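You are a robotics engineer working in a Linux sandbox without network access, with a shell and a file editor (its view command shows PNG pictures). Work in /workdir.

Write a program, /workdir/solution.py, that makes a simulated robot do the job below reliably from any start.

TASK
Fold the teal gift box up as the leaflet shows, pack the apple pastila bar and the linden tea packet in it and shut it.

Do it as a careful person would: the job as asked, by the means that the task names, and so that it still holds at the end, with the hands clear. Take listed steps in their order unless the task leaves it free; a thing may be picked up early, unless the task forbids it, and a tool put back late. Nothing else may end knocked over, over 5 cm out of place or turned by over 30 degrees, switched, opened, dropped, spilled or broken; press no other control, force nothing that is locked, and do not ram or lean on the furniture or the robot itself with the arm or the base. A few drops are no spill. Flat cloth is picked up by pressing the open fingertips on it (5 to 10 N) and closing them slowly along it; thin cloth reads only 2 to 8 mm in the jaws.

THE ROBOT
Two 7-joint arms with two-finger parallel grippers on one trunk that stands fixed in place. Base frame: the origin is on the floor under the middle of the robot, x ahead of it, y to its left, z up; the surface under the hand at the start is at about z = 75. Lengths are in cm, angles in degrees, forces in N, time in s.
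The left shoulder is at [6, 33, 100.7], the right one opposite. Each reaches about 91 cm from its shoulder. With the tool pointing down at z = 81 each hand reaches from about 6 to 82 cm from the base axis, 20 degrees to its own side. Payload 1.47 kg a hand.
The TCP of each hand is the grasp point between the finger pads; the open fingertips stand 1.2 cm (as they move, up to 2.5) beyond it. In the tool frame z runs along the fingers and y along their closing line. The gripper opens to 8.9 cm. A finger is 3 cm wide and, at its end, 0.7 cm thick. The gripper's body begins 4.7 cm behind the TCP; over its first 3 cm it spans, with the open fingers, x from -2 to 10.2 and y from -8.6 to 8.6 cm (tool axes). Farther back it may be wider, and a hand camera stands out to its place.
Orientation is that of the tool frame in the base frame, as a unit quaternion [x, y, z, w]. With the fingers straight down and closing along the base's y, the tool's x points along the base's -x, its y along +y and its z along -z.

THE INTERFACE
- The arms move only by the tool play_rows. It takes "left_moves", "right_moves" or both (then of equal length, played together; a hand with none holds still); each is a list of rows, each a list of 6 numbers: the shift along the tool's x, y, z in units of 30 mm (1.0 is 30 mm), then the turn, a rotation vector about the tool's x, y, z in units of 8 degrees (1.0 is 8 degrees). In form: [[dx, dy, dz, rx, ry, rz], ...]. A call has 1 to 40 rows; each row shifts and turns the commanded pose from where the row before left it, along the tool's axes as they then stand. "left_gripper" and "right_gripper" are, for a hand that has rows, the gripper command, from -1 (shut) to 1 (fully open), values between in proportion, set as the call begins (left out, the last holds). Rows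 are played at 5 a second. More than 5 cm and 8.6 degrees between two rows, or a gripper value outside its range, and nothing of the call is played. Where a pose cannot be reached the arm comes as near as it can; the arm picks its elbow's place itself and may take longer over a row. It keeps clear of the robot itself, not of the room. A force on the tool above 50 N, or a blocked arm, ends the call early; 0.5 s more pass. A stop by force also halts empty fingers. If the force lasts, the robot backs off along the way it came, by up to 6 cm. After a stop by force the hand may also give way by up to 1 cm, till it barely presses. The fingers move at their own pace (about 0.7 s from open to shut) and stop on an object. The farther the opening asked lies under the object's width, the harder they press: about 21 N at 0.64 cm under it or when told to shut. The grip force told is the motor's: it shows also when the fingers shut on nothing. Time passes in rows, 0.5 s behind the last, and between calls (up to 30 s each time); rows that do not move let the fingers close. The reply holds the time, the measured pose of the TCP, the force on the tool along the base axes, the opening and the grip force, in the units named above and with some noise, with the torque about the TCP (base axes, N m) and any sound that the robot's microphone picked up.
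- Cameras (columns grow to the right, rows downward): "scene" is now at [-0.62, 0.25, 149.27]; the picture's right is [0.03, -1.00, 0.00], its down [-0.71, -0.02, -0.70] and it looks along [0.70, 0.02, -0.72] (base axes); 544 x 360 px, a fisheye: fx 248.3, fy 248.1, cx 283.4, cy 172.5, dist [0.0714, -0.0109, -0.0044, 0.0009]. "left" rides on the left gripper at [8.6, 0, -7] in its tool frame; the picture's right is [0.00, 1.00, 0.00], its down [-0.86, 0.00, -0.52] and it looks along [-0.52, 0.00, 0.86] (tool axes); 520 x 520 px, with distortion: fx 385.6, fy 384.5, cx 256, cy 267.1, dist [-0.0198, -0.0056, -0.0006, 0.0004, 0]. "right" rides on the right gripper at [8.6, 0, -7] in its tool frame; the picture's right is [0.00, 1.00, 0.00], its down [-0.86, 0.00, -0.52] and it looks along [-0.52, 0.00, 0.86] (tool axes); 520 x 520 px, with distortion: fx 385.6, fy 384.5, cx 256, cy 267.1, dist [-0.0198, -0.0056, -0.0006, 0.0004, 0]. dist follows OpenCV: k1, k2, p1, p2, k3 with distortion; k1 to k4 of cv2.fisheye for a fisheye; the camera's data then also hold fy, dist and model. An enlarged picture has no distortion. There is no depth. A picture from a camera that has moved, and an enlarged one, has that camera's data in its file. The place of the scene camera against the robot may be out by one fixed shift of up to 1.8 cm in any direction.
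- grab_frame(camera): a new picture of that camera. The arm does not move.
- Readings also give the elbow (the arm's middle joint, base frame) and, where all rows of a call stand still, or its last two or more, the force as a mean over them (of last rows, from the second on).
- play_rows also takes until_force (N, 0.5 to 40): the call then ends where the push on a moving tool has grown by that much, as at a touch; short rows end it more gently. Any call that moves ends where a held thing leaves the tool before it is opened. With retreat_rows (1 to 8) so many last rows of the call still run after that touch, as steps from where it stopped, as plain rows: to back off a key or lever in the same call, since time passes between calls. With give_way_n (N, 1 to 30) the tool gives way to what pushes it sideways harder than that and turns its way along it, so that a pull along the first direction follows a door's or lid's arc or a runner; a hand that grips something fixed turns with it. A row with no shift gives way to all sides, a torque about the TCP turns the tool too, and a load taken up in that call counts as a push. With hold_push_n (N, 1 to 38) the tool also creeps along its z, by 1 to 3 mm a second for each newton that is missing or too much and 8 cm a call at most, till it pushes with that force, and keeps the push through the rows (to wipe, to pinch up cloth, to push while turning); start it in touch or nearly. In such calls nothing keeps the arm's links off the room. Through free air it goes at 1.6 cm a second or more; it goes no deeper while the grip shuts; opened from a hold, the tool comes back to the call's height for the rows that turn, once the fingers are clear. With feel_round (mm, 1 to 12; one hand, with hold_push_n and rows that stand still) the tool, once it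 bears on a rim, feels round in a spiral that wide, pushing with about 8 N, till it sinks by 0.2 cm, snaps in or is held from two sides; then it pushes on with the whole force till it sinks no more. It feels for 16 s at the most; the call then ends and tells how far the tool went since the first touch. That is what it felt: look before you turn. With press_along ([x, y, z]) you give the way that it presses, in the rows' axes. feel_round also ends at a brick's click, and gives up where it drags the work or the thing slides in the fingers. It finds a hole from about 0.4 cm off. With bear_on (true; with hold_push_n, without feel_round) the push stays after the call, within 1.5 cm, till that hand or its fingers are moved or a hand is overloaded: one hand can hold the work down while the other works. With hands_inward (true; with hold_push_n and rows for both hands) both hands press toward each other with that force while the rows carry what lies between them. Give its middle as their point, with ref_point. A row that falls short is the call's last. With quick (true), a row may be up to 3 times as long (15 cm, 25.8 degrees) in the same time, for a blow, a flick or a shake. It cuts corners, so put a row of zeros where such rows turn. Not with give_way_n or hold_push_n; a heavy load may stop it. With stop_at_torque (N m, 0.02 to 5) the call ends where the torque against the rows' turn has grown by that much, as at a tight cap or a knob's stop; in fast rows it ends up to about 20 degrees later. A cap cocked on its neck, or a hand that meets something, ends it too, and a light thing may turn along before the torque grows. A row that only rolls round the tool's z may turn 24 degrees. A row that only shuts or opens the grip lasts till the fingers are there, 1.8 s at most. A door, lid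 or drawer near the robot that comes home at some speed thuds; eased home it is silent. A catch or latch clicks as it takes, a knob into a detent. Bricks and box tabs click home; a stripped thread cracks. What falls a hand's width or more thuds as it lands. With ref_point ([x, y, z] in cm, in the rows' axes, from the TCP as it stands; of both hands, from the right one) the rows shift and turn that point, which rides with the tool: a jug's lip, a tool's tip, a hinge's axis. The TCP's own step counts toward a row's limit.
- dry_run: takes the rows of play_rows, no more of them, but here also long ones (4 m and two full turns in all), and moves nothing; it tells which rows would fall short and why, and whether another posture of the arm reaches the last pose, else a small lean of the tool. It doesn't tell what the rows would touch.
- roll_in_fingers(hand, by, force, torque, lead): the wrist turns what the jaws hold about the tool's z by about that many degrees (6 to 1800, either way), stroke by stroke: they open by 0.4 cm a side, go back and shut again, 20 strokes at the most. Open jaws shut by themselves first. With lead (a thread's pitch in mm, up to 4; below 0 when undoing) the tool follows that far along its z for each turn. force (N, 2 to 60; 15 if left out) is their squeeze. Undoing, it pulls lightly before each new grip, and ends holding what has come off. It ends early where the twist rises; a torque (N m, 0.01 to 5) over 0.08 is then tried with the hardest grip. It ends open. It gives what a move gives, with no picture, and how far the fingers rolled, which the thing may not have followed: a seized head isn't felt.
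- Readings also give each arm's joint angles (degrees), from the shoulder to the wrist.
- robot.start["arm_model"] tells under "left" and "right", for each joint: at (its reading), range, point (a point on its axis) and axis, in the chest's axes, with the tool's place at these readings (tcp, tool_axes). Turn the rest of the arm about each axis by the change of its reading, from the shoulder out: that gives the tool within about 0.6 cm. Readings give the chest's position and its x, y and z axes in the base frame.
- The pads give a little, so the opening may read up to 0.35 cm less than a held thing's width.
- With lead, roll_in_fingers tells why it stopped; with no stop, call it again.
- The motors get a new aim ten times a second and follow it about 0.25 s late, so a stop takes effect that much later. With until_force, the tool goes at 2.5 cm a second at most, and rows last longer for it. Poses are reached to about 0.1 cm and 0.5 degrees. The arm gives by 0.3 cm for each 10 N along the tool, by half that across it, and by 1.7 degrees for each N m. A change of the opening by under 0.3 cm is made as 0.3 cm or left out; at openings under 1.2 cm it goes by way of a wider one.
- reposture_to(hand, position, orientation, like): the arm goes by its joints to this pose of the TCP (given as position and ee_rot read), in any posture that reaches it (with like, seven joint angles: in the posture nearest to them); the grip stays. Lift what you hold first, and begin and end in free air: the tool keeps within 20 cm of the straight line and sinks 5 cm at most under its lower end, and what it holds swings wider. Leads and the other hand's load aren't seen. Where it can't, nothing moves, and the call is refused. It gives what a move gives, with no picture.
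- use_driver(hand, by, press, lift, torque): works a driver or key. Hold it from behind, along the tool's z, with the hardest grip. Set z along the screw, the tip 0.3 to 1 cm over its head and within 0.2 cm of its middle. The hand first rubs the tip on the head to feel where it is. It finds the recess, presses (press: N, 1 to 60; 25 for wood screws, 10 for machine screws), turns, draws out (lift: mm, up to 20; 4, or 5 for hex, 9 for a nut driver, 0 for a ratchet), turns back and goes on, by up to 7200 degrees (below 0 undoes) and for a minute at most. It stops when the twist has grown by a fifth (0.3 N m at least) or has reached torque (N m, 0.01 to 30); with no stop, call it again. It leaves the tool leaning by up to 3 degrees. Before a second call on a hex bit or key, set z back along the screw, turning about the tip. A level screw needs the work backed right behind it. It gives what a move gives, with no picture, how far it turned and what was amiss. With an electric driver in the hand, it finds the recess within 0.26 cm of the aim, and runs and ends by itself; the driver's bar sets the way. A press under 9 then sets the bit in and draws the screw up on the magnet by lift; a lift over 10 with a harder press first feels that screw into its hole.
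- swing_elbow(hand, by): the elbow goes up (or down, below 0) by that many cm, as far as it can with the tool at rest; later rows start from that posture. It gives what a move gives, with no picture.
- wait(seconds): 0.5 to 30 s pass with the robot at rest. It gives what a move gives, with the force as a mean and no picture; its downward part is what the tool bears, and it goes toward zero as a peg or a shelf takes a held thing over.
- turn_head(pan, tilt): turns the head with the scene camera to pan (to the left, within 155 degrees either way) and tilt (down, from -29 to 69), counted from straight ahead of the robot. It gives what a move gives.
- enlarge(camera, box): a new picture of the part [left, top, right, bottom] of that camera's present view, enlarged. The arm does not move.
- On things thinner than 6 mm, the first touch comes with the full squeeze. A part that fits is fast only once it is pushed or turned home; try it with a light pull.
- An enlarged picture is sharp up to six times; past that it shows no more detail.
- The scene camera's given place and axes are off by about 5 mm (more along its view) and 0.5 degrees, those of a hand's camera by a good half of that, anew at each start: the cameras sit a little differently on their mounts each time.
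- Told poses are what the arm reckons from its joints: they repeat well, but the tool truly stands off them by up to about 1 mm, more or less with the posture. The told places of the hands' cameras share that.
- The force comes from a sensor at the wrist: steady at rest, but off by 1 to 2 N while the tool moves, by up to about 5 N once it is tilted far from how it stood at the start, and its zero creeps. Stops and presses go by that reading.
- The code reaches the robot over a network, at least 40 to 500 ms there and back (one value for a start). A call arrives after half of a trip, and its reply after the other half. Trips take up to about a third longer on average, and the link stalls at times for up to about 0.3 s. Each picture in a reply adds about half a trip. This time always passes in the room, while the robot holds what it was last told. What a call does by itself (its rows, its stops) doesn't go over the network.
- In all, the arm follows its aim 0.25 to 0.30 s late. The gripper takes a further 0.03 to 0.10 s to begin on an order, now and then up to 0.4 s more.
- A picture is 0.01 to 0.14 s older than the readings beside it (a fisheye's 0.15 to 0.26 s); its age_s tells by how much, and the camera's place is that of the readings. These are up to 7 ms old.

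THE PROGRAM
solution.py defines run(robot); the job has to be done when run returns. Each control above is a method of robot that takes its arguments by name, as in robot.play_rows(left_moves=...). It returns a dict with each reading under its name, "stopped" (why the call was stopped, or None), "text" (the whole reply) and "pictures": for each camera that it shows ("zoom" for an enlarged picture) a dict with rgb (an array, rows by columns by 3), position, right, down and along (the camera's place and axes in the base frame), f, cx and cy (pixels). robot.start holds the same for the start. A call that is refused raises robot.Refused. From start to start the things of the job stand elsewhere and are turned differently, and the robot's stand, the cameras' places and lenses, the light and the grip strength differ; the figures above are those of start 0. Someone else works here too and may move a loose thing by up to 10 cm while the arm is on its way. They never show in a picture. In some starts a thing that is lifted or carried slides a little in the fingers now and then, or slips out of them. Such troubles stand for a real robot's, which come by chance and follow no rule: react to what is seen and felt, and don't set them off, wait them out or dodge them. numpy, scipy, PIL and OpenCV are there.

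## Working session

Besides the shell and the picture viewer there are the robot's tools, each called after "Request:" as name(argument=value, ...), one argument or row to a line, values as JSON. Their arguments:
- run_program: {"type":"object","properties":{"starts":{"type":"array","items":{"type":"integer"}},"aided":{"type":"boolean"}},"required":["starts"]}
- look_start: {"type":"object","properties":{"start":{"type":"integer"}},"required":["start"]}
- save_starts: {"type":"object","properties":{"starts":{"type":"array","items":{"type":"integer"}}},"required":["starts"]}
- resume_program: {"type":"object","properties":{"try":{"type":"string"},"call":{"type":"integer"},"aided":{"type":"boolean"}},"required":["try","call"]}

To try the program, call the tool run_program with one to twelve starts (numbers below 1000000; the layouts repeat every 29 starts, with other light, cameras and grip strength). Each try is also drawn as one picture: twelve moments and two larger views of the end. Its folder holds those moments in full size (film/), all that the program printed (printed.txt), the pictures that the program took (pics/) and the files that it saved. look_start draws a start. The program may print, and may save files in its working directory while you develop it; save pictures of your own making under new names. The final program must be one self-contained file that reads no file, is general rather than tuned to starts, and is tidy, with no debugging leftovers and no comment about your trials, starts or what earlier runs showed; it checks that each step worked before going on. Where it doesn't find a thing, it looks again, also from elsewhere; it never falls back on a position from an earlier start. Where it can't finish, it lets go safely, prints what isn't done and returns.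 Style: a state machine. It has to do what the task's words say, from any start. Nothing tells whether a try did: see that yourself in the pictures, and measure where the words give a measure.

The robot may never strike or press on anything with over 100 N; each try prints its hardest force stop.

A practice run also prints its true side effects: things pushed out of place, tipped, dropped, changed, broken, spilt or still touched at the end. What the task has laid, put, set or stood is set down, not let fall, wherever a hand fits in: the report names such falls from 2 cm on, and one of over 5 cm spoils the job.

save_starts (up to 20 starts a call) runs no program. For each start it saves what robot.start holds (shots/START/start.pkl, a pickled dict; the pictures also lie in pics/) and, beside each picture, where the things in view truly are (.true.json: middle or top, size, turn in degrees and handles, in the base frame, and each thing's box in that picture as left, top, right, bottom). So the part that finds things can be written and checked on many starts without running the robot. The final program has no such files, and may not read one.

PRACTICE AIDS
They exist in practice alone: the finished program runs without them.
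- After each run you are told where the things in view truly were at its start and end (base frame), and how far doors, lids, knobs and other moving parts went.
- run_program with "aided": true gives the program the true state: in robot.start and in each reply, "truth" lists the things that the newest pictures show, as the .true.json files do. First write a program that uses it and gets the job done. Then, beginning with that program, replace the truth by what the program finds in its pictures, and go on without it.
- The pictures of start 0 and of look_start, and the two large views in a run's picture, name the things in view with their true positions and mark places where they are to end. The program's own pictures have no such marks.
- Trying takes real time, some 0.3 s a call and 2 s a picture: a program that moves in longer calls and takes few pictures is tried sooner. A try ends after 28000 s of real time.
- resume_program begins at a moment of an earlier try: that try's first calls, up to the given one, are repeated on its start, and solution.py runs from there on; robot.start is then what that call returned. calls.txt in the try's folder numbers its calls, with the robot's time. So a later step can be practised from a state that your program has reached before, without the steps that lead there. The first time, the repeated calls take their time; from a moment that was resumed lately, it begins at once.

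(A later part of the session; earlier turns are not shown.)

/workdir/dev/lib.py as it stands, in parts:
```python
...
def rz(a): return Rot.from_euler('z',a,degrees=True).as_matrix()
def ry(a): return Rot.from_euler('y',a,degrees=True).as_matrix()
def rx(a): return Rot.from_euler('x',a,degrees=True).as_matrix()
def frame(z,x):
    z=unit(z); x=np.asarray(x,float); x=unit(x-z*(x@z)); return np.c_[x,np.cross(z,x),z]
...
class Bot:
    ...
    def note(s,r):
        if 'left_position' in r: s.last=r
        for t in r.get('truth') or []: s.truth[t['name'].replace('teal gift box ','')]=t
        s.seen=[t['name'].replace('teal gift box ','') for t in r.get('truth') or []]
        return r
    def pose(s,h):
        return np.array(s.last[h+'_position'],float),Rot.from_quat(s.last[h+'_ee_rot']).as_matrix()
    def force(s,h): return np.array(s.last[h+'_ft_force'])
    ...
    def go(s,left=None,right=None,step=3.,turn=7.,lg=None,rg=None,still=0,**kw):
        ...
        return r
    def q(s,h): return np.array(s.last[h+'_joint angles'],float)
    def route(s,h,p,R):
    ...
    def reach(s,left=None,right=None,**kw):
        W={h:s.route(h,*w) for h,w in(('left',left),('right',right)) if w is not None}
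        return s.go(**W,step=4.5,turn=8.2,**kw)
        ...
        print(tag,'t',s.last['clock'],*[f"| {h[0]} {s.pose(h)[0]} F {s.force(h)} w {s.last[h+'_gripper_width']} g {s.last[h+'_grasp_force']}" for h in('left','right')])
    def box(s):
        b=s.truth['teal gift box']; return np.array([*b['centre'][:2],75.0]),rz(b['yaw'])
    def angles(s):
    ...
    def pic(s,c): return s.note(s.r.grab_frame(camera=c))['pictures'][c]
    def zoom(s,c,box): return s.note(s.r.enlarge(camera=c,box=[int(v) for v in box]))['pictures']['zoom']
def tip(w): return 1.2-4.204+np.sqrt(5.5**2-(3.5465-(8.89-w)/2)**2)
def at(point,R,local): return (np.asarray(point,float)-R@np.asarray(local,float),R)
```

Request:
run_program(
  starts=[5],
  aided=true,
)

```text
start 5: the program ran to its end; ended at 26 s after 14 calls; force stops 0; side effects: gift left side is still touched; picture: runs/007_start5/film.png
truly, at the start (base frame, cm): teal gift box middle [49.0, -1.4, 75.1], turned -69.0 degrees; apple pastila bar middle [53.2, 32.0, 75.9], turned -88.0 degrees; teal gift box inside top [49.4, -1.3, 75.3], turned -69.0 degrees; linden tea packet middle [51.8, -35.9, 75.9], turned 99.0 degrees; teal gift box right front ear middle [45.1, -14.6, 75.1], turned to -0.0 degrees (shut 90.0, open 0.0); teal gift box right inner wall middle [55.9, -19.0, 75.1], turned to 0.0 degrees (shut 90.0, open 0.0); teal gift box right wall top middle [54.7, -15.8, 75.1], turned to 0.0 degrees (shut 90.0, open 0.0); teal gift box right outer wall middle [53.4, -12.6, 75.1], turned to -0.0 degrees (shut 90.0, open 0.0); teal gift box left inner wall middle [42.1, 16.2, 75.1], turned to 0.0 degrees (shut 90.0, open 0.0); teal gift box left wall top middle [43.3, 13.0, 75.1], turned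 to 0.0 degrees (shut 90.0, open 0.0); teal gift box left outer wall middle [44.6, 9.8, 75.1], turned to -0.0 degrees (shut 90.0, open 0.0); teal gift box front wall middle [41.1, -4.5, 75.1], turned to 0.0 degrees (shut 90.0, open 0.0); teal gift box left back ear middle [52.9, 11.8, 75.1], turned to 0.0 degrees (shut 90.0, open 0.0); teal gift box left front ear middle [37.2, 5.7, 75.1], turned to -0.0 degrees (shut 90.0, open 0.0); teal gift box right back ear middle [60.8, -8.4, 75.1], turned to 0.0 degrees (shut 90.0, open 0.0); teal gift box left lid wing middle [61.1, 14.1, 75.1], turned to 0.0 degrees (shut 90.0, open 0.0)
truly, at the end (base frame, cm): teal gift box middle [49.2, -1.3, 75.1], turned -68.0 degrees; apple pastila bar middle [53.2, 32.0, 75.9], turned -88.0 degrees; teal gift box inside top [49.5, -1.2, 75.3], turned -68.0 degrees; linden tea packet middle [51.8, -35.9, 75.9], turned 99.0 degrees; teal gift box left outer wall middle [44.7, 9.8, 75.1], turned to -0.0 degrees (shut 90.0, open 0.0); teal gift box left wall top middle [43.4, 13.1, 75.2], turned to 0.0 degrees (shut 90.0, open 0.0); teal gift box front wall middle [41.2, -4.5, 75.1], turned to -0.0 degrees (shut 90.0, open 0.0); teal gift box left inner wall middle [42.2, 16.2, 75.2], turned to -0.0 degrees (shut 90.0, open 0.0); teal gift box right front ear middle [45.4, -14.5, 75.2], turned to 0.0 degrees (shut 90.0, open 0.0); teal gift box left front ear middle [37.3, 5.7, 75.2], turned to 0.0 degrees (shut 90.0, open 0.0); teal gift box left back ear middle [53.0, 11.9, 75.2], turned to 0.0 degrees (shut 90.0, open 0.0); teal gift box right outer wall middle [53.6, -12.5, 75.1], turned to -0.0 degrees (shut 90.0, open 0.0); teal gift box back wall middle [57.1, 1.8, 75.1], turned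 to -0.0 degrees (shut 90.0, open 0.0); teal gift box right wall top middle [54.9, -15.7, 75.1], turned to 0.0 degrees (shut 90.0, open 0.0); teal gift box left lid wing middle [61.2, 14.3, 75.2], turned to 0.0 degrees (shut 90.0, open 0.0); teal gift box right back ear middle [61.0, -8.3, 75.2], turned to 0.0 degrees (shut 90.0, open 0.0)
truly, parts that move: teal gift box right front ear turns from 90 (shut) to 0 (open) degrees: -0 at the start, -0 to -0 on the way, 0 at the end; teal gift box right inner wall turns from 90 (shut) to 0 (open) degrees: 0 at the start, 0 to 0 on the way, 0 at the end; teal gift box right wall top turns from 90 (shut) to 0 (open) degrees: 0 at the start, 0 to 0 on the way, 0 at the end; teal gift box right outer wall turns from 90 (shut) to 0 (open) degrees: -0 at the start, -0 to -0 on the way, -0 at the end; teal gift box left inner wall turns from 90 (shut) to 0 (open) degrees: 0 at the start, 0 to 0 on the way, -0 at the end; teal gift box left wall top turns from 90 (shut) to 0 (open) degrees: 0 at the start, 0 to 0 on the way, 0 at the end; teal gift box left outer wall turns from 90 (shut) to 0 (open) degrees: -0 at the start, -0 to -0 on the way, -0 at the end; teal gift box front wall turns from 90 (shut) to 0 (open) degrees: 0 at the start, 0 to 0 on the way, -0 at the end
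 t 10.1 | l [44.45 10.66 87.43] F [0.2 0.3 0. ] w 0.0 g 16.8 | r [38.36 -9.77 87.26] F [0.  0.  0.2] w 0.0 g 16.1
 t 11.3 | l [44.41 10.7  78.33] F [ 0.5 -0.1  0.1] w 0.0 g 16.9 | r [38.32 -9.74 78.21] F [-0.3  0.2 -0.2] w 0.0 g 16.5
L t 13.0 | l [44.37 10.68 77.73] F [-1.5  0.9  5.8] w 0.0 g 14.9 | r [38.31 -9.76 78.25] F [-0.2  0.1  0. ] w 0.0 g 16.2
  ! right err [0.03 0.05 0.55] touch
R t 15.7 | l [44.37 10.68 77.75] F [0.  0.  0.8] w 0.0 g 14.9 | r [38.33 -9.74 77.47] F [-0.3  0.   0.7] w 0.0 g 16.0
z 0.16788741823392683
R t 16.5 | l [44.37 10.68 77.75] F [-0.2  0.1  0.9] w 0.0 g 14.9 | r [38.33 -9.76 77.58] F [-0.1  0.1  0.1] w 0.0 g 16.6
  ! right err [-0.53 -0.23  0.06] touch
R t 19.5 | l [44.38 10.68 77.75] F [0.2 0.1 0.8] w 0.0 g 14.9 | r [39.17 -9.49 77.65] F [-0.3  0.1  0.1] w 0.0 g 16.8
y0 -12.076292304288971
['teal gift box', 'apple pastila bar', 'inside', 'linden tea packet', 'left outer wall', 'left wall top', 'front wall', 'left inner wall', 'right front ear', 'left front ear', 'left back ear', 'right outer wall', 'back wall', 'right wall top', 'left lid wing', 'right inner wall']
   box [49.2, -1.3, 75.2] -68.0 0 {}
5 t 20.9 | l [44.37 10.68 77.75] F [0.3 0.1 0.6] w 0.0 g 14.7 | r [39.24 -9.45 78.07] F [-0.2  0.2  0.2] w 0.0 g 16.0
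   box [49.2, -1.3, 75.2] -68.0 0 {}
10 t 22.2 | l [44.37 10.68 77.75] F [0.2 0.  0.7] w 0.0 g 14.8 | r [39.34 -9.43 78.65] F [-0.1  0.1  0.2] w 0.0 g 16.4
   box [49.2, -1.3, 75.2] -68.0 0 {}
15 t 23.4 | l [44.37 10.68 77.75] F [0.  0.  0.8] w 0.0 g 14.5 | r [39.49 -9.36 79.16] F [-0.2  0.1  0.2] w 0.0 g 16.1
   box [49.2, -1.3, 75.1] -68.0 0 {}
20 t 24.5 | l [44.37 10.68 77.75] F [0.1 0.  0.7] w 0.0 g 15.0 | r [39.69 -9.25 79.  ] F [-0.1  0.1  0.1] w 0.0 g 15.5
   box [49.2, -1.3, 75.1] -68.0 0 {}
30 t 26.1 | l [44.37 10.68 77.75] F [ 0.  -0.1  0.8] w 0.0 g 15.1 | r [40.24 -9.07 79.78] F [-0.3  0.1  0.1] w 0.0 g 16.5
   box [49.2, -1.3, 75.1] -68.0 0 {}
```

```bash
cd /workdir; cat > dev/p <<'E'
#!/bin/bash
d=$(ls -d /workdir/runs/*/ | tail -1); echo $d; cut -c1-${2:-230} $d/printed.txt | tail -${1:-60}; tail -1 $d/calls.txt
E
chmod +x dev/p; dev/p
```

```text
/workdir/runs/007_start5/
 t 10.1 | l [44.45 10.66 87.43] F [0.2 0.3 0. ] w 0.0 g 16.8 | r [38.36 -9.77 87.26] F [0.  0.  0.2] w 0.0 g 16.1
 t 11.3 | l [44.41 10.7  78.33] F [ 0.5 -0.1  0.1] w 0.0 g 16.9 | r [38.32 -9.74 78.21] F [-0.3  0.2 -0.2] w 0.0 g 16.5
L t 13.0 | l [44.37 10.68 77.73] F [-1.5  0.9  5.8] w 0.0 g 14.9 | r [38.31 -9.76 78.25] F [-0.2  0.1  0. ] w 0.0 g 16.2
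  ! right err [0.03 0.05 0.55] touch
R t 15.7 | l [44.37 10.68 77.75] F [0.  0.  0.8] w 0.0 g 14.9 | r [38.33 -9.74 77.47] F [-0.3  0.   0.7] w 0.0 g 16.0
z 0.16788741823392683
R t 16.5 | l [44.37 10.68 77.75] F [-0.2  0.1  0.9] w 0.0 g 14.9 | r [38.33 -9.76 77.58] F [-0.1  0.1  0.1] w 0.0 g 16.6
  ! right err [-0.53 -0.23  0.06] touch
R t 19.5 | l [44.38 10.68 77.75] F [0.2 0.1 0.8] w 0.0 g 14.9 | r [39.17 -9.49 77.65] F [-0.3  0.1  0.1] w 0.0 g 16.8
y0 -12.076292304288971
['teal gift box', 'apple pastila bar', 'inside', 'linden tea packet', 'left outer wall', 'left wall top', 'front wall', 'left inner wall', 'right front ear', 'left front ear', 'left back ear', 'right outer wall', 'back wall', 'rig
   box [49.2, -1.3, 75.2] -68.0 0 {}
5 t 20.9 | l [44.37 10.68 77.75] F [0.3 0.1 0.6] w 0.0 g 14.7 | r [39.24 -9.45 78.07] F [-0.2  0.2  0.2] w 0.0 g 16.0
   box [49.2, -1.3, 75.2] -68.0 0 {}
10 t 22.2 | l [44.37 10.68 77.75] F [0.2 0.  0.7] w 0.0 g 14.8 | r [39.34 -9.43 78.65] F [-0.1  0.1  0.2] w 0.0 g 16.4
   box [49.2, -1.3, 75.2] -68.0 0 {}
15 t 23.4 | l [44.37 10.68 77.75] F [0.  0.  0.8] w 0.0 g 14.5 | r [39.49 -9.36 79.16] F [-0.2  0.1  0.2] w 0.0 g 16.1
   box [49.2, -1.3, 75.1] -68.0 0 {}
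20 t 24.5 | l [44.37 10.68 77.75] F [0.1 0.  0.7] w 0.0 g 15.0 | r [39.69 -9.25 79.  ] F [-0.1  0.1  0.1] w 0.0 g 15.5
   box [49.2, -1.3, 75.1] -68.0 0 {}
30 t 26.1 | l [44.37 10.68 77.75] F [ 0.  -0.1  0.8] w 0.0 g 15.1 | r [40.24 -9.07 79.78] F [-0.3  0.1  0.1] w 0.0 g 16.5
   box [49.2, -1.3, 75.1] -68.0 0 {}
14 26.2 s enlarge
```

```bash
cd /workdir; python3 - <<'E'
s=open('dev/lib.py').read()
s=s.replace("    def box(s):","""    def loc(s,h):
        c,B=s.box(); p,R=s.pose(h); w=s.last[h+'_gripper_width']
        return B.T@(p+R[:,2]*tip(w)-c)
    def st(s,tag='',hands=('left','right')):
        b=s.truth['teal gift box']; c,B=s.box()
        sh=lambda n:''.join(x[0] for x in n.split()).upper() if ' ' in n else n
        print(tag,*[f"{h[0]}{s.loc(h).round(2)} F{(B.T@s.force(h)).round(1)} w{s.last[h+'_gripper_width']}" for h in hands],'box',b['centre'],int(b['yaw']),b['tilt'],' '.join(f"{sh(n)}={t['now']:.0f}" for n,t in s.truth.items() if 'now' in t and n in s.seen and abs(t['now'])>0.5))
    def box(s):""")
open('dev/lib.py','w').write(s)
E
cat > solution.py <<'E'
import sys,os
sys.path.insert(0,'/workdir/dev')
from lib import *
def run(robot):
    b=Bot(robot); c,B=b.box(); W=lambda *p:c+B@np.array(p,float)
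    T=[0,0,tip(0)]
    RL=B@frame([0,0,-1],[-1,0,0]); RR=B@frame([0,0,-1],[1,0,0])
    b.reach(left=at(W(-13,0,10),RL,T),right=at(W(4,-13.0,10),RR,T),lg=-1,rg=-1)
    b.go(left=at(W(-13,0,1),RL,T),right=at(W(4,-13.0,1),RR,T))
    b.go(left=at(W(-13,0,0.0),RL,T),right=at(W(4,-13.0,.1),RR,T),step=.2); b.pic('scene'); b.st()
    for y in (-12.3,-12.1,-12.0,-11.9): b.go(right=at(W(4,y,.1),RR,T),step=.1); b.st(y,['right'])
    y0=-11.9; z=.1
    for a in (3,6,10,15,20,30):
        t=np.radians(a)
        b.go(right=at(W(4,y0+6.25*(1-np.cos(t))+a*0.01,z+6.25*np.sin(t)*(1 if a<16 else .7)),RR,T),step=.2); b.st(a,['right'])
    b.zoom('scene',[270,150,430,270])
E
```

```text
(no output)
```

Request:
run_program(
  starts=[5],
  aided=true,
)

```text
start 5: the program ran to its end; ended at 27 s after 16 calls; force stops 0; side effects: gift left side is still touched; picture: runs/008_start5/film.png
truly, at the start (base frame, cm): teal gift box middle [49.0, -1.4, 75.1], turned -69.0 degrees; apple pastila bar middle [53.2, 32.0, 75.9], turned -88.0 degrees; teal gift box inside top [49.4, -1.3, 75.3], turned -69.0 degrees; linden tea packet middle [51.8, -35.9, 75.9], turned 99.0 degrees; teal gift box right front ear middle [45.1, -14.6, 75.1], turned to -0.0 degrees (shut 90.0, open 0.0); teal gift box right inner wall middle [55.9, -19.0, 75.1], turned to 0.0 degrees (shut 90.0, open 0.0); teal gift box right wall top middle [54.7, -15.8, 75.1], turned to 0.0 degrees (shut 90.0, open 0.0); teal gift box right outer wall middle [53.4, -12.6, 75.1], turned to -0.0 degrees (shut 90.0, open 0.0); teal gift box left inner wall middle [42.1, 16.2, 75.1], turned to 0.0 degrees (shut 90.0, open 0.0); teal gift box left wall top middle [43.3, 13.0, 75.1], turned to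 0.0 degrees (shut 90.0, open 0.0); teal gift box left outer wall middle [44.6, 9.8, 75.1], turned to -0.0 degrees (shut 90.0, open 0.0); teal gift box front wall middle [41.1, -4.5, 75.1], turned to 0.0 degrees (shut 90.0, open 0.0); teal gift box left back ear middle [52.9, 11.8, 75.1], turned to 0.0 degrees (shut 90.0, open 0.0); teal gift box left front ear middle [37.2, 5.7, 75.1], turned to -0.0 degrees (shut 90.0, open 0.0); teal gift box right back ear middle [60.8, -8.4, 75.1], turned to 0.0 degrees (shut 90.0, open 0.0); teal gift box left lid wing middle [61.1, 14.1, 75.1], turned to 0.0 degrees (shut 90.0, open 0.0)
truly, at the end (base frame, cm): teal gift box middle [49.3, -1.3, 75.1], turned -68.0 degrees; apple pastila bar middle [53.2, 32.0, 75.9], turned -88.0 degrees; teal gift box inside top [49.7, -1.2, 75.3], turned -68.0 degrees; linden tea packet middle [51.8, -35.9, 75.9], turned 99.0 degrees; teal gift box left outer wall middle [44.8, 9.8, 75.1], turned to -0.0 degrees (shut 90.0, open 0.0); teal gift box left wall top middle [43.4, 13.0, 75.1], turned to 0.0 degrees (shut 90.0, open 0.0); teal gift box front wall middle [41.5, -4.6, 75.1], turned to 0.0 degrees (shut 90.0, open 0.0); teal gift box left inner wall middle [42.1, 16.2, 75.2], turned to -0.0 degrees (shut 90.0, open 0.0); teal gift box right front ear middle [45.7, -14.6, 75.2], turned to 0.0 degrees (shut 90.0, open 0.0); teal gift box left back ear middle [53.0, 11.9, 75.2], turned to 0.0 degrees (shut 90.0, open 0.0); teal gift box left front ear middle [37.4, 5.5, 75.2], turned to 0.0 degrees (shut 90.0, open 0.0); teal gift box right outer wall middle [53.9, -12.4, 75.1], turned to -0.0 degrees (shut 90.0, open 0.0); teal gift box back wall middle [57.3, 1.9, 75.1], turned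 to -0.0 degrees (shut 90.0, open 0.0); teal gift box right wall top middle [55.2, -15.7, 75.1], turned to 0.0 degrees (shut 90.0, open 0.0); teal gift box left lid wing middle [61.2, 14.4, 75.2], turned to 0.0 degrees (shut 90.0, open 0.0); teal gift box right back ear middle [61.2, -8.2, 75.1], turned to 0.0 degrees (shut 90.0, open 0.0)
truly, parts that move: teal gift box right front ear turns from 90 (shut) to 0 (open) degrees: -0 at the start, -0 to -0 on the way, 0 at the end; teal gift box right inner wall turns from 90 (shut) to 0 (open) degrees: 0 at the start, 0 to 0 on the way, 0 at the end; teal gift box right wall top turns from 90 (shut) to 0 (open) degrees: 0 at the start, 0 to 0 on the way, 0 at the end; teal gift box right outer wall turns from 90 (shut) to 0 (open) degrees: -0 at the start, -0 to -0 on the way, -0 at the end; teal gift box left inner wall turns from 90 (shut) to 0 (open) degrees: 0 at the start, 0 to 0 on the way, -0 at the end; teal gift box left wall top turns from 90 (shut) to 0 (open) degrees: 0 at the start, 0 to 0 on the way, 0 at the end; teal gift box left outer wall turns from 90 (shut) to 0 (open) degrees: -0 at the start, -0 to -0 on the way, -0 at the end; teal gift box front wall turns from 90 (shut) to 0 (open) degrees: 0 at the start, 0 to 0 on the way, 0 at the end
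 l[-12.94   0.03   0.3 ] F[-2.  -1.3  7.1] w0.0 r[  3.98 -12.92   0.05] F[ 0.3 -0.7  3.1] w0.0 box [49.0, -1.4, 75.1] -69 0 
-12.3 r[  3.96 -12.3    0.06] F[-0.4 -2.2  3.1] w0.0 box [49.0, -1.4, 75.1] -69 0 
-12.1 r[  3.69 -12.33   0.05] F[ 0.3 -3.7  4.2] w0.0 box [49.1, -1.4, 75.1] -68 0 
-12.0 r[  3.73 -12.25   0.04] F[ 0.2 -3.8  4.3] w0.0 box [49.1, -1.4, 75.1] -68 0 
-11.9 r[  3.69 -12.32   0.04] F[ 0.5 -4.6  5.1] w0.0 box [49.2, -1.4, 75.1] -68 0 
3 r[  3.83 -12.28   0.18] F[-0.1 -0.1  0.1] w0.0 box [49.3, -1.3, 75.2] -68 0 
6 r[  3.83 -12.18   0.5 ] F[-0.1 -0.1  0. ] w0.0 box [49.3, -1.3, 75.1] -68 0 
10 r[  3.81 -12.1    0.98] F[-0.3 -0.1  0.3] w0.0 box [49.3, -1.3, 75.1] -68 0 
15 r[  3.79 -11.83   1.56] F[ 0.1 -0.1  0.1] w0.0 box [49.3, -1.3, 75.1] -68 0 
20 r[  3.8  -11.64   1.41] F[-0.2 -0.2  0. ] w0.0 box [49.3, -1.3, 75.1] -68 0 
30 r[  3.76 -11.08   2.08] F[-0.1 -0.4  0.2] w0.0 box [49.3, -1.3, 75.1] -68 0
```

```bash
cd /workdir; python3 - <<'E'
s=open('dev/lib.py').read()
s=s.replace("    def q(s,h):","""    def rebase(s,*hs):
        for h in hs: s.cmd[h]=s.pose(h)
    def q(s,h):""")
open('dev/lib.py','w').write(s)
E
cat > solution.py <<'E'
import sys,os
sys.path.insert(0,'/workdir/dev')
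from lib import *
def run(robot):
    b=Bot(robot); c,B=b.box(); W=lambda *p:c+B@np.array(p,float)
    T=[0,0,tip(0)]
    RL=B@rx(-15)@frame([0,0,-1],[-1,0,0]); RR=B@frame([0,0,-1],[1,0,0])
    b.reach(left=at(W(0,9,10),RL,T),right=at(W(0,-13.0,10),RR,T),lg=-1,rg=-1)
    b.go(left=at(W(0,9,1),RL,T),right=at(W(0,-13.0,1),RR,T),step=2,still=2); b.rebase('left','right')
    b.go(left=at(W(0,9,0.3),RL,T),right=at(W(0,-13.0,.12),RR,T),step=.2); b.pic('scene'); b.st()
    b.go(right=[at(W(0,-12.1,.12),RR,T),at(W(0,-11.5,1.2),RR,T)],step=.15); b.st()
    for y,z in ((-11,1.8),(-10,2.2),(-9,2.5),(-8,2.8),(-7,3),(-6.2,3)):
        b.go(right=at(W(0,y,z),RR,T),step=.3); b.st((y,z),['right'])
    b.zoom('scene',[270,150,430,270])
    b.go(right=at(W(0,-13,3),RR,T),step=1); b.st('rel',['right'])
    b.note(robot.wait(seconds=3)); b.st('rel',['right'])
    b.zoom('scene',[270,150,430,270])
E
```

```text
(no output)
```

Request:
run_program(
  starts=[5],
  aided=true,
)

```text
start 5: the program ran to its end; ended at 32 s after 16 calls; force stops 0; side effects: gift back is still touched; picture: runs/009_start5/film.png
truly, at the start (base frame, cm): teal gift box middle [49.0, -1.4, 75.1], turned -69.0 degrees; apple pastila bar middle [53.2, 32.0, 75.9], turned -88.0 degrees; teal gift box inside top [49.4, -1.3, 75.3], turned -69.0 degrees; linden tea packet middle [51.8, -35.9, 75.9], turned 99.0 degrees; teal gift box right front ear middle [45.1, -14.6, 75.1], turned to -0.0 degrees (shut 90.0, open 0.0); teal gift box right inner wall middle [55.9, -19.0, 75.1], turned to 0.0 degrees (shut 90.0, open 0.0); teal gift box right wall top middle [54.7, -15.8, 75.1], turned to 0.0 degrees (shut 90.0, open 0.0); teal gift box right outer wall middle [53.4, -12.6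, 75.1], turned to -0.0 degrees (shut 90.0, open 0.0); teal gift box left inner wall middle [42.1, 16.2, 75.1], turned to 0.0 degrees (shut 90.0, open 0.0); teal gift box left wall top middle [43.3, 13.0, 75.1], turned to 0.0 degrees (shut 90.0, open 0.0); teal gift box left outer wall middle [44.6, 9.8, 75.1], turned to -0.0 degrees (shut 90.0, open 0.0); teal gift box front wall middle [41.1, -4.5, 75.1], turned to 0.0 degrees (shut 90.0, open 0.0); teal gift box left back ear middle [52.9, 11.8, 75.1], turned to 0.0 degrees (shut 90.0, open 0.0); teal gift box left front ear middle [37.2, 5.7, 75.1], turned to -0.0 degrees (shut 90.0, open 0.0); teal gift box right back ear middle [60.8, -8.4, 75.1], turned to 0.0 degrees (shut 90.0, open 0.0); teal gift box left lid wing middle [61.1, 14.1, 75.1], turned to 0.0 degrees (shut 90.0, open 0.0)
truly, at the end (base frame, cm): teal gift box middle [49.0, -1.4, 75.2], turned -69.0 degrees; apple pastila bar middle [53.2, 32.0, 75.9], turned -88.0 degrees; teal gift box inside top [49.4, -1.3, 75.3], turned -69.0 degrees; linden tea packet middle [51.8, -35.9, 75.9], turned 99.0 degrees; teal gift box back wall middle [57.0, 1.7, 75.1], turned to -0.0 degrees (shut 90.0, open 0.0); teal gift box front wall middle [41.1, -4.5, 75.2], turned to -0.0 degrees (shut 90.0, open 0.0); teal gift box lid middle [64.8, 4.8, 75.1], turned to 0.0 degrees (shut 90.0, open 0.0); teal gift box right back ear middle [60.8, -8.4, 75.2], turned to 0.0 degrees (shut 90.0, open 0.0); teal gift box left back ear middle [52.9, 11.8, 75.2], turned to 0.0 degrees (shut 90.0, open 0.0); teal gift box right lid wing middle [68.5, -4.5, 75.2], turned to 0.0 degrees (shut 90.0, open 0.0); teal gift box left front ear middle [37.2, 5.7, 75.2], turned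 to 0.0 degrees (shut 90.0, open 0.0); teal gift box left lid wing middle [61.1, 14.1, 75.2], turned to 0.0 degrees (shut 90.0, open 0.0); teal gift box right front ear middle [45.1, -14.6, 75.2], turned to -0.0 degrees (shut 90.0, open 0.0); teal gift box right outer wall middle [53.4, -12.6, 75.2], turned to -0.0 degrees (shut 90.0, open 0.0); teal gift box tuck flap middle [72.2, 7.7, 75.2], turned to -0.0 degrees (shut 90.0, open 0.0); teal gift box left outer wall middle [44.6, 9.8, 75.2], turned to -0.0 degrees (shut 90.0, open 0.0)
truly, parts that move: teal gift box right front ear turns from 90 (shut) to 0 (open) degrees: -0 at the start, -0 to -0 on the way, -0 at the end; teal gift box right inner wall turns from 90 (shut) to 0 (open) degrees: 0 at the start, 0 to 0 on the way, 0 at the end; teal gift box right wall top turns from 90 (shut) to 0 (open) degrees: 0 at the start, 0 to 0 on the way, 0 at the end; teal gift box right outer wall turns from 90 (shut) to 0 (open) degrees: -0 at the start, -0 to -0 on the way, -0 at the end; teal gift box left inner wall turns from 90 (shut) to 0 (open) degrees: 0 at the start, 0 to 0 on the way, 0 at the end; teal gift box left wall top turns from 90 (shut) to 0 (open) degrees: 0 at the start, 0 to 0 on the way, 0 at the end; teal gift box left outer wall turns from 90 (shut) to 0 (open) degrees: -0 at the start, -0 to -0 on the way, -0 at the end; teal gift box front wall turns from 90 (shut) to 0 (open) degrees: 0 at the start, 0 to 0 on the way, -0 at the end
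 l[0.04 9.03 0.39] F[-0.3  0.   2.6] w0.0 r[ -0.09 -12.95   0.09] F[-0.1 -0.3  0. ] w0.0 box [49.0, -1.4, 75.2] -69 0 
 l[0.04 9.04 0.38] F[-0.3  0.6  3.1] w0.0 r[ -0.06 -11.48   1.17] F[-0.1 -0.3  0.1] w0.0 box [49.0, -1.4, 75.2] -69 0 
(-11, 1.8) r[ -0.01 -10.9    1.8 ] F[-0.2 -0.   0.1] w0.0 box [49.0, -1.4, 75.2] -69 0 
(-10, 2.2) r[-0.02 -9.92  2.24] F[-0.2 -0.2  0.2] w0.0 box [49.0, -1.4, 75.2] -69 0 
(-9, 2.5) r[-0.02 -8.92  2.46] F[-0.  -0.1  0.1] w0.0 box [49.0, -1.4, 75.2] -69 0 
(-8, 2.8) r[-0.04 -7.95  2.82] F[-0.1 -0.1  0. ] w0.0 box [49.0, -1.4, 75.2] -69 0 
(-7, 3) r[ 0.01 -6.95  3.04] F[-0.2 -0.2  0.1] w0.0 box [49.0, -1.4, 75.2] -69 0 
(-6.2, 3) r[-0.03 -6.17  3.02] F[-0.1 -0.4  0.2] w0.0 box [49.0, -1.4, 75.2] -69 0 
rel r[ -0.05 -12.96   2.96] F[-0.1 -0.2  0.3] w0.0 box [49.0, -1.4, 75.2] -69 0 
rel r[ -0.06 -12.93   2.98] F[0.  0.  0.4] w0.0 box [49.0, -1.4, 75.2] -69 0
```

```bash
cd /workdir; python3 - <<'E'
s=open('dev/lib.py').read()
s=s.replace("""        b=s.truth['teal gift box']; return np.array([*b['centre'][:2],75.0]),rz(b['yaw'])""","""        b=s.truth['teal gift box']; c=np.array(b['centre'][:2]); yaw=b['yaw']
        L={'front wall':(0,-5.4),'back wall':(0,5.4),'right outer wall':(8.83,0),'left outer wall':(-8.83,0)}
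        A=[(0,0)]; P=[c]
        for n,l in L.items():
            if n in s.seen: A.append(l); P.append(s.truth[n]['pivot'][:2])
        if len(A)>2:
            A=np.array(A,float); P=np.array(P); a=A-A.mean(0); p=P-P.mean(0)
            y2=np.degrees(np.arctan2((a[:,0]*p[:,1]-a[:,1]*p[:,0]).sum(),(a*p).sum())); yaw+=np.clip((y2-yaw+180)%360-180,-.5,.5)
            c=P.mean(0)-rz(yaw)[:2,:2]@A.mean(0)
        return np.array([*c,75.0]),rz(yaw)""")
open('dev/lib.py','w').write(s)
s=open('solution.py').read()
s=s.replace("W(0,","W(3,").replace("W(3,9,0.3)","W(3,9,0.2)")
s=s.replace("    b.go(right=[at(W(3,-12.1,.12),RR,T),at(W(3,-11.5,1.2),RR,T)],step=.15); b.st()","    b.go(right=at(W(3,-11.8,.12),RR,T),step=.15); b.st()\n    b.go(right=at(W(3,-11.0,1.2),RR,T),step=.15); b.st()").replace("((-11,1.8),","((-10.5,1.8),")
open('solution.py','w').write(s)
E
```

```text
(no output)
```

Request:
run_program(
  starts=[5],
  aided=true,
)

```text
start 5: the program ran to its end; ended at 33 s after 17 calls; force stops 0; side effects: gift back is still touched; picture: runs/010_start5/film.png
truly, at the start (base frame, cm): teal gift box middle [49.0, -1.4, 75.1], turned -69.0 degrees; apple pastila bar middle [53.2, 32.0, 75.9], turned -88.0 degrees; teal gift box inside top [49.4, -1.3, 75.3], turned -69.0 degrees; linden tea packet middle [51.8, -35.9, 75.9], turned 99.0 degrees; teal gift box right front ear middle [45.1, -14.6, 75.1], turned to -0.0 degrees (shut 90.0, open 0.0); teal gift box right inner wall middle [55.9, -19.0, 75.1], turned to 0.0 degrees (shut 90.0, open 0.0); teal gift box right wall top middle [54.7, -15.8, 75.1], turned to 0.0 degrees (shut 90.0, open 0.0); teal gift box right outer wall middle [53.4, -12.6, 75.1], turned to -0.0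 degrees (shut 90.0, open 0.0); teal gift box left inner wall middle [42.1, 16.2, 75.1], turned to 0.0 degrees (shut 90.0, open 0.0); teal gift box left wall top middle [43.3, 13.0, 75.1], turned to 0.0 degrees (shut 90.0, open 0.0); teal gift box left outer wall middle [44.6, 9.8, 75.1], turned to -0.0 degrees (shut 90.0, open 0.0); teal gift box front wall middle [41.1, -4.5, 75.1], turned to 0.0 degrees (shut 90.0, open 0.0); teal gift box left back ear middle [52.9, 11.8, 75.1], turned to 0.0 degrees (shut 90.0, open 0.0); teal gift box left front ear middle [37.2, 5.7, 75.1], turned to -0.0 degrees (shut 90.0, open 0.0); teal gift box right back ear middle [60.8, -8.4, 75.1], turned to 0.0 degrees (shut 90.0, open 0.0); teal gift box left lid wing middle [61.1, 14.1, 75.1], turned to 0.0 degrees (shut 90.0, open 0.0)
truly, at the end (base frame, cm): teal gift box middle [49.1, -1.4, 75.2], turned -69.0 degrees; apple pastila bar middle [53.2, 32.0, 75.9], turned -88.0 degrees; teal gift box inside top [49.4, -1.3, 75.3], turned -69.0 degrees; linden tea packet middle [51.8, -35.9, 75.9], turned 99.0 degrees; teal gift box back wall middle [57.0, 1.7, 75.1], turned to -0.0 degrees (shut 90.0, open 0.0); teal gift box front wall middle [41.1, -4.5, 75.2], turned to -0.0 degrees (shut 90.0, open 0.0); teal gift box right back ear middle [60.9, -8.5, 75.2], turned to 0.0 degrees (shut 90.0, open 0.0); teal gift box lid middle [64.8, 4.7, 75.1], turned to 0.0 degrees (shut 90.0, open 0.0); teal gift box right lid wing middle [68.5, -4.6, 75.2], turned to 0.0 degrees (shut 90.0, open 0.0); teal gift box right front ear middle [45.2, -14.6, 75.2], turned to 0.0 degrees (shut 90.0, open 0.0); teal gift box right outer wall middle [53.4, -12.6, 75.2], turned to 0.0 degrees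 (shut 90.0, open 0.0); teal gift box left back ear middle [52.9, 11.8, 75.2], turned to 0.0 degrees (shut 90.0, open 0.0); teal gift box left lid wing middle [61.2, 14.1, 75.2], turned to 0.0 degrees (shut 90.0, open 0.0); teal gift box left front ear middle [37.3, 5.6, 75.2], turned to 0.0 degrees (shut 90.0, open 0.0); teal gift box right wall top middle [54.7, -15.9, 75.2], turned to -0.0 degrees (shut 90.0, open 0.0); teal gift box tuck flap middle [72.3, 7.7, 75.2], turned to -0.0 degrees (shut 90.0, open 0.0)
truly, parts that move: teal gift box right front ear turns from 90 (shut) to 0 (open) degrees: -0 at the start, -0 to -0 on the way, 0 at the end; teal gift box right inner wall turns from 90 (shut) to 0 (open) degrees: 0 at the start, 0 to 0 on the way, 0 at the end; teal gift box right wall top turns from 90 (shut) to 0 (open) degrees: 0 at the start, 0 to 0 on the way, -0 at the end; teal gift box right outer wall turns from 90 (shut) to 0 (open) degrees: -0 at the start, -0 to -0 on the way, 0 at the end; teal gift box left inner wall turns from 90 (shut) to 0 (open) degrees: 0 at the start, 0 to 0 on the way, 0 at the end; teal gift box left wall top turns from 90 (shut) to 0 (open) degrees: 0 at the start, 0 to 0 on the way, 0 at the end; teal gift box left outer wall turns from 90 (shut) to 0 (open) degrees: -0 at the start, -0 to -0 on the way, -0 at the end; teal gift box front wall turns from 90 (shut) to 0 (open) degrees: 0 at the start, 0 to 0 on the way, -0 at the end
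 l[3.02 9.01 0.39] F[-0.8 -0.2  3.1] w0.0 r[  2.98 -12.99   0.17] F[-0.  -0.1  0.2] w0.0 box [49.0, -1.4, 75.2] -69 0 
 l[3.01 9.01 0.39] F[-0.3  0.6  2.9] w0.0 r[  2.99 -11.82   0.34] F[-0.1 -2.8  5. ] w0.0 box [49.1, -1.4, 75.2] -69 0 
 l[3.01 9.01 0.39] F[-0.4  0.3  3.1] w0.0 r[  2.99 -10.92   1.29] F[-0.2 -0.2  0.1] w0.0 box [49.1, -1.4, 75.2] -69 0 
(-10.5, 1.8) r[  2.99 -10.46   1.85] F[-0.2 -0.2  0.1] w0.0 box [49.1, -1.4, 75.2] -69 0 
(-10, 2.2) r[ 2.98 -9.92  2.27] F[-0.1 -0.1  0.1] w0.0 box [49.1, -1.4, 75.2] -69 0 
(-9, 2.5) r[ 2.96 -9.02  2.59] F[ 0.1 -0.1  0.2] w0.0 box [49.1, -1.4, 75.2] -69 0 
(-8, 2.8) r[ 3.01 -7.98  2.82] F[-0.2 -0.2  0.1] w0.0 box [49.1, -1.4, 75.2] -69 0 
(-7, 3) r[ 2.97 -6.94  3.11] F[-0.2 -0.2  0.2] w0.0 box [49.1, -1.4, 75.2] -69 0 
(-6.2, 3) r[ 2.97 -6.13  3.11] F[-0.2 -0.2  0.1] w0.0 box [49.1, -1.4, 75.2] -69 0 
rel r[  2.93 -12.96   3.11] F[-0.1 -0.1  0.2] w0.0 box [49.1, -1.4, 75.2] -69 0 
rel r[  2.96 -12.93   3.11] F[-0.2  0.1  0.2] w0.0 box [49.1, -1.4, 75.2] -69 0
```

```bash
cd /workdir; cat > solution.py <<'E'
import sys,os
sys.path.insert(0,'/workdir/dev')
from lib import *
def run(robot):
    b=Bot(robot); c,B=b.box(); W=lambda *p:c+B@np.array(p,float)
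    T=[0,0,tip(0)]; F=[0,4.445,1.2]
    RL=B@rx(-15)@frame([0,0,-1],[-1,0,0]); RR=B@rx(5)@frame([0,0,-1],[1,0,0])
    def st(t):
        p,R=b.pose('right'); print(B.T@(p+R@F-c),end=' '); b.st(t,['right'])
    b.reach(left=at(W(3,11,10),RL,T),right=at(W(3,-12.5,10),RR,F),lg=-1,rg=1)
    b.go(left=at(W(3,11,1),RL,T),right=at(W(3,-12.5,1),RR,F),step=2,still=2); b.rebase('left','right')
    b.go(left=at(W(3,11,0.2),RL,T),right=at(W(3,-12.5,.1),RR,F),step=.2); b.pic('scene'); st('')
    b.go(right=at(W(3,-11.3,.1),RR,F),step=.15); st('in')
    b.go(right=at(W(3,-10.6,1.2),RR,F),step=.15); st('up')
    for y,z in ((-10.1,2.2),(-9.3,3),(-8,3.5),(-7,3.5),(-5.6,3.5)):
        b.go(right=at(W(3,y,z),RR,F),step=.3); st((y,z))
    b.zoom('scene',[270,150,430,270])
    b.go(right=at(W(3,-12,3.5),RR,F),step=1); st('rel')
    b.note(robot.wait(seconds=3)); st('rel')
    b.zoom('scene',[270,150,430,270])
    b.go(right=at(W(3,-12,12),RR,F),left=at(W(-13,11,22),RL,T))
    for a in (5,15,30,45,60):
        R=rz(-90)@rx(a)@frame([0,0,-1],[1,0,0]); P=np.array([44,-26,75.])
        b.reach(right=at(P+[0,0,6],R,F)); b.go(right=at(P+[0,0,1.2],R,F)); b.go(right=at(P+[0,0,-.5],R,F),step=.1,until_force=2)
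        p,R=b.pose('right'); print('tilt',a,(p+R@F)[2]-75,b.force('right')); b.go(right=at(P+[0,0,6],R,F))
E
```

```text
(no output)
```

Request:
run_program(
  starts=[5],
  aided=true,
)

```text
start 5: the program ran to its end; ended at 74 s after 37 calls; force stops 0; side effects: none; picture: runs/011_start5/film.png
truly, at the start (base frame, cm): teal gift box middle [49.0, -1.4, 75.1], turned -69.0 degrees; apple pastila bar middle [53.2, 32.0, 75.9], turned -88.0 degrees; teal gift box inside top [49.4, -1.3, 75.3], turned -69.0 degrees; linden tea packet middle [51.8, -35.9, 75.9], turned 99.0 degrees; teal gift box right front ear middle [45.1, -14.6, 75.1], turned to -0.0 degrees (shut 90.0, open 0.0); teal gift box right inner wall middle [55.9, -19.0, 75.1], turned to 0.0 degrees (shut 90.0, open 0.0); teal gift box right wall top middle [54.7, -15.8, 75.1], turned to 0.0 degrees (shut 90.0, open 0.0); teal gift box right outer wall middle [53.4, -12.6, 75.1], turned to -0.0 degrees (shut 90.0, open 0.0); teal gift box left inner wall middle [42.1, 16.2, 75.1], turned to 0.0 degrees (shut 90.0, open 0.0); teal gift box left wall top middle [43.3, 13.0, 75.1], turned to 0.0 degrees (shut 90.0, open 0.0); teal gift box left outer wall middle [44.6, 9.8, 75.1], turned to -0.0 degrees (shut 90.0, open 0.0); teal gift box front wall middle [41.1, -4.5, 75.1], turned to 0.0 degrees (shut 90.0, open 0.0); teal gift box left back ear middle [52.9, 11.8, 75.1], turned to 0.0 degrees (shut 90.0, open 0.0); teal gift box left front ear middle [37.2, 5.7, 75.1], turned to -0.0 degrees (shut 90.0, open 0.0); teal gift box right back ear middle [60.8, -8.4, 75.1], turned to 0.0 degrees (shut 90.0, open 0.0); teal gift box left lid wing middle [61.1, 14.1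, 75.1], turned to 0.0 degrees (shut 90.0, open 0.0)
truly, at the end (base frame, cm): teal gift box middle [50.4, -0.8, 75.1], turned -68.0 degrees; apple pastila bar middle [53.2, 32.0, 75.9], turned -88.0 degrees; teal gift box inside top [50.8, -0.7, 75.3], turned -68.0 degrees; linden tea packet middle [51.8, -35.9, 75.9], turned 99.0 degrees; teal gift box right front ear middle [46.6, -14.1, 75.2], turned to -0.0 degrees (shut 90.0, open 0.0); teal gift box right inner wall middle [57.4, -18.4, 75.2], turned to -0.0 degrees (shut 90.0, open 0.0); teal gift box right wall top middle [56.1, -15.2, 75.2], turned to -0.0 degrees (shut 90.0, open 0.0); teal gift box right outer wall middle [54.8, -12.0, 75.2], turned to 0.0 degrees (shut 90.0, open 0.0); teal gift box left back ear middle [54.2, 12.4, 75.2], turned to 0.0 degrees (shut 90.0, open 0.0); teal gift box front wall middle [42.5, -4.0, 75.2], turned to 0.9 degrees (shut 90.0, open 0.0); teal gift box left lid wing middle [62.4, 14.8, 75.2], turned to 0.0 degrees (shut 90.0, open 0.0); teal gift box left outer wall middle [45.9, 10.3, 75.2], turned to 0.0 degrees (shut 90.0, open 0.0); teal gift box left wall top middle [44.6, 13.6, 75.2], turned to -0.0 degrees (shut 90.0, open 0.0); teal gift box left inner wall middle [43.4, 16.7, 75.2], turned to -0.0 degrees (shut 90.0, open 0.0); teal gift box right back ear middle [62.2, -7.8, 75.2], turned to 0.0 degrees (shut 90.0, open 0.0); teal gift box back wall middle [58.3, 2.3, 75.1], turned to -0.0 degrees (shut 90.0, open 0.0)
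truly, parts that move: teal gift box right front ear turns from 90 (shut) to 0 (open) degrees: -0 at the start, -0 to -0 on the way, -0 at the end; teal gift box right inner wall turns from 90 (shut) to 0 (open) degrees: 0 at the start, 0 to 0 on the way, -0 at the end; teal gift box right wall top turns from 90 (shut) to 0 (open) degrees: 0 at the start, 0 to 0 on the way, -0 at the end; teal gift box right outer wall turns from 90 (shut) to 0 (open) degrees: -0 at the start, -0 to -0 on the way, 0 at the end; teal gift box left inner wall turns from 90 (shut) to 0 (open) degrees: 0 at the start, 0 to 0 on the way, -0 at the end; teal gift box left wall top turns from 90 (shut) to 0 (open) degrees: 0 at the start, 0 to 0 on the way, -0 at the end; teal gift box left outer wall turns from 90 (shut) to 0 (open) degrees: -0 at the start, -0 to -0 on the way, 0 at the end; teal gift box front wall turns from 90 (shut) to 0 (open) degrees: 0 at the start, 0 to 1.7 on the way, 0.9 at the end
[  2.95 -12.46   0.1 ]  r[ 2.94 -8.08  0.51] F[0.3 0.4 1.1] w8.89 box [49.0, -1.4, 75.2] -69 0 
[  2.92 -11.41   0.09] in r[ 2.93 -7.18  0.47] F[-0.  -3.6  1.7] w8.89 box [49.2, -1.3, 75.2] -69 0 
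[  2.9  -10.71   1.08] up r[ 2.89 -7.13  1.47] F[ 0.  -3.5 -0.1] w8.89 box [49.8, -1.1, 75.4] -68 3 FW=1 BW=2
[  2.95 -10.18   2.12] (-10.1, 2.2) r[ 2.93 -7.06  2.5 ] F[-0.3 -4.3 -0.1] w8.89 box [50.2, -0.9, 75.8] -68 6 FW=2 BW=4 lid=1
[ 2.95 -9.2   2.94] (-9.3, 3) r[ 2.88 -6.3   3.35] F[-0.1 -0.1  0.1] w8.89 box [50.4, -0.9, 75.2] -68 0 FW=1
[ 2.92 -7.86  3.55] (-8, 3.5) r[ 2.86 -4.97  3.97] F[-0.1 -0.1  0.2] w8.89 box [50.4, -0.9, 75.2] -68 0 FW=1
[ 2.92 -6.89  3.49] (-7, 3.5) r[ 2.86 -3.99  3.91] F[-0.1 -0.1  0.2] w8.89 box [50.4, -0.9, 75.2] -68 0 FW=1
[ 2.97 -5.45  3.49] (-5.6, 3.5) r[ 2.92 -2.55  3.91] F[-0.2 -0.1  0.2] w8.89 box [50.4, -0.9, 75.2] -68 0 FW=1
[  2.93 -11.89   3.54] rel r[ 2.85 -9.    3.97] F[-0.  -0.1  0.1] w8.89 box [50.4, -0.9, 75.2] -68 0 FW=1
[  2.95 -11.88   3.54] rel r[ 2.86 -8.98  3.96] F[-0.3 -0.2  0.1] w8.89 box [50.4, -0.9, 75.2] -68 0 FW=1
  ! right err [0.02 0.07 0.61] touch
tilt 5 0.10529822267146471 [-0.4 -0.2  0.8]
  ! right err [0.01 0.04 0.69] touch
tilt 15 0.17135951287187368 [-0.5  0.1  0. ]
  ! right err [ 0.01 -0.03  0.79] touch
tilt 30 0.29281026377735486 [-0.4  0.2  0.4]
  ! right err [-0.03  0.02  0.97] touch
tilt 45 0.4725188389129187 [-0.3  0.3  1.3]
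  ! right err [0.08 0.04 1.32] touch
tilt 60 0.8209799050237336 [-0.4  0.2  0.5]
```

```bash
cd /workdir
cat > solution.py <<'E'
import sys,os
sys.path.insert(0,'/workdir/dev')
from lib import *
def run(robot):
    b=Bot(robot); c,B=b.box(); W=lambda *p:c+B@np.array(p,float)
    T=[0,0,tip(0)]; F=[0,4.445,1.2]
    RL=B@ry(-35)@frame([0,0,-1],[0,1,0]); RR=B@rx(5)@frame([0,0,-1],[1,0,0])
    def st(t):
        c,B=b.box(); p,R=b.pose('right'); print(t,(B.T@(p+R@F-c)).round(2),'F',(B.T@np.array(b.last.get('right_mean force',b.last['right_ft_force']))).round(2),b.truth['teal gift box']['tilt'],b.truth['front wall']['now'],b.truth['left front ear']['now'])
    b.reach(left=at(W(-5,2,10),RL,T),right=at(W(5,-12.5,10),RR,F),lg=-1,rg=1)
    b.go(left=at(W(-5,2,1.5),RL,T),right=at(W(5,-12.5,1),RR,F),step=2,still=2); b.rebase('left','right')
    b.go(left=at(W(-5,2,0.25),RL,T),right=at(W(5,-12.5,.15),RR,F),step=.2); b.pic('scene'); b.st('')
    b.go(right=at(W(5,-11.3,.15),RR,F),step=.15); st('in')
    for y,z in ((-10.9,1.2),(-10.4,2.2),(-9.6,3.2),(-8.5,3.8)):
        b.go(right=at(W(5,y,z),RR,F),step=.2); st((y,z))
    c,B=b.box()
    for y,z in ((-7,3.8),(-5.4,3.8),(-7,3.8),(-9,3.8),(-12,3.8),(-5.4,3.8),(-3.5,3.5),(-5.4,3.8),(-7,3.8),(-12,3.8),(-3.5,3.5),(-2,2.5),(-5.4,3.8),(-12,3.8)):
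        b.go(right=at(W(5,y,z),RR,F),step=.5,still=4); st((y,z))
    b.note(robot.wait(seconds=10)); st('rel')
    b.zoom('scene',[270,150,430,270])
E
```

```text
(no output)
```

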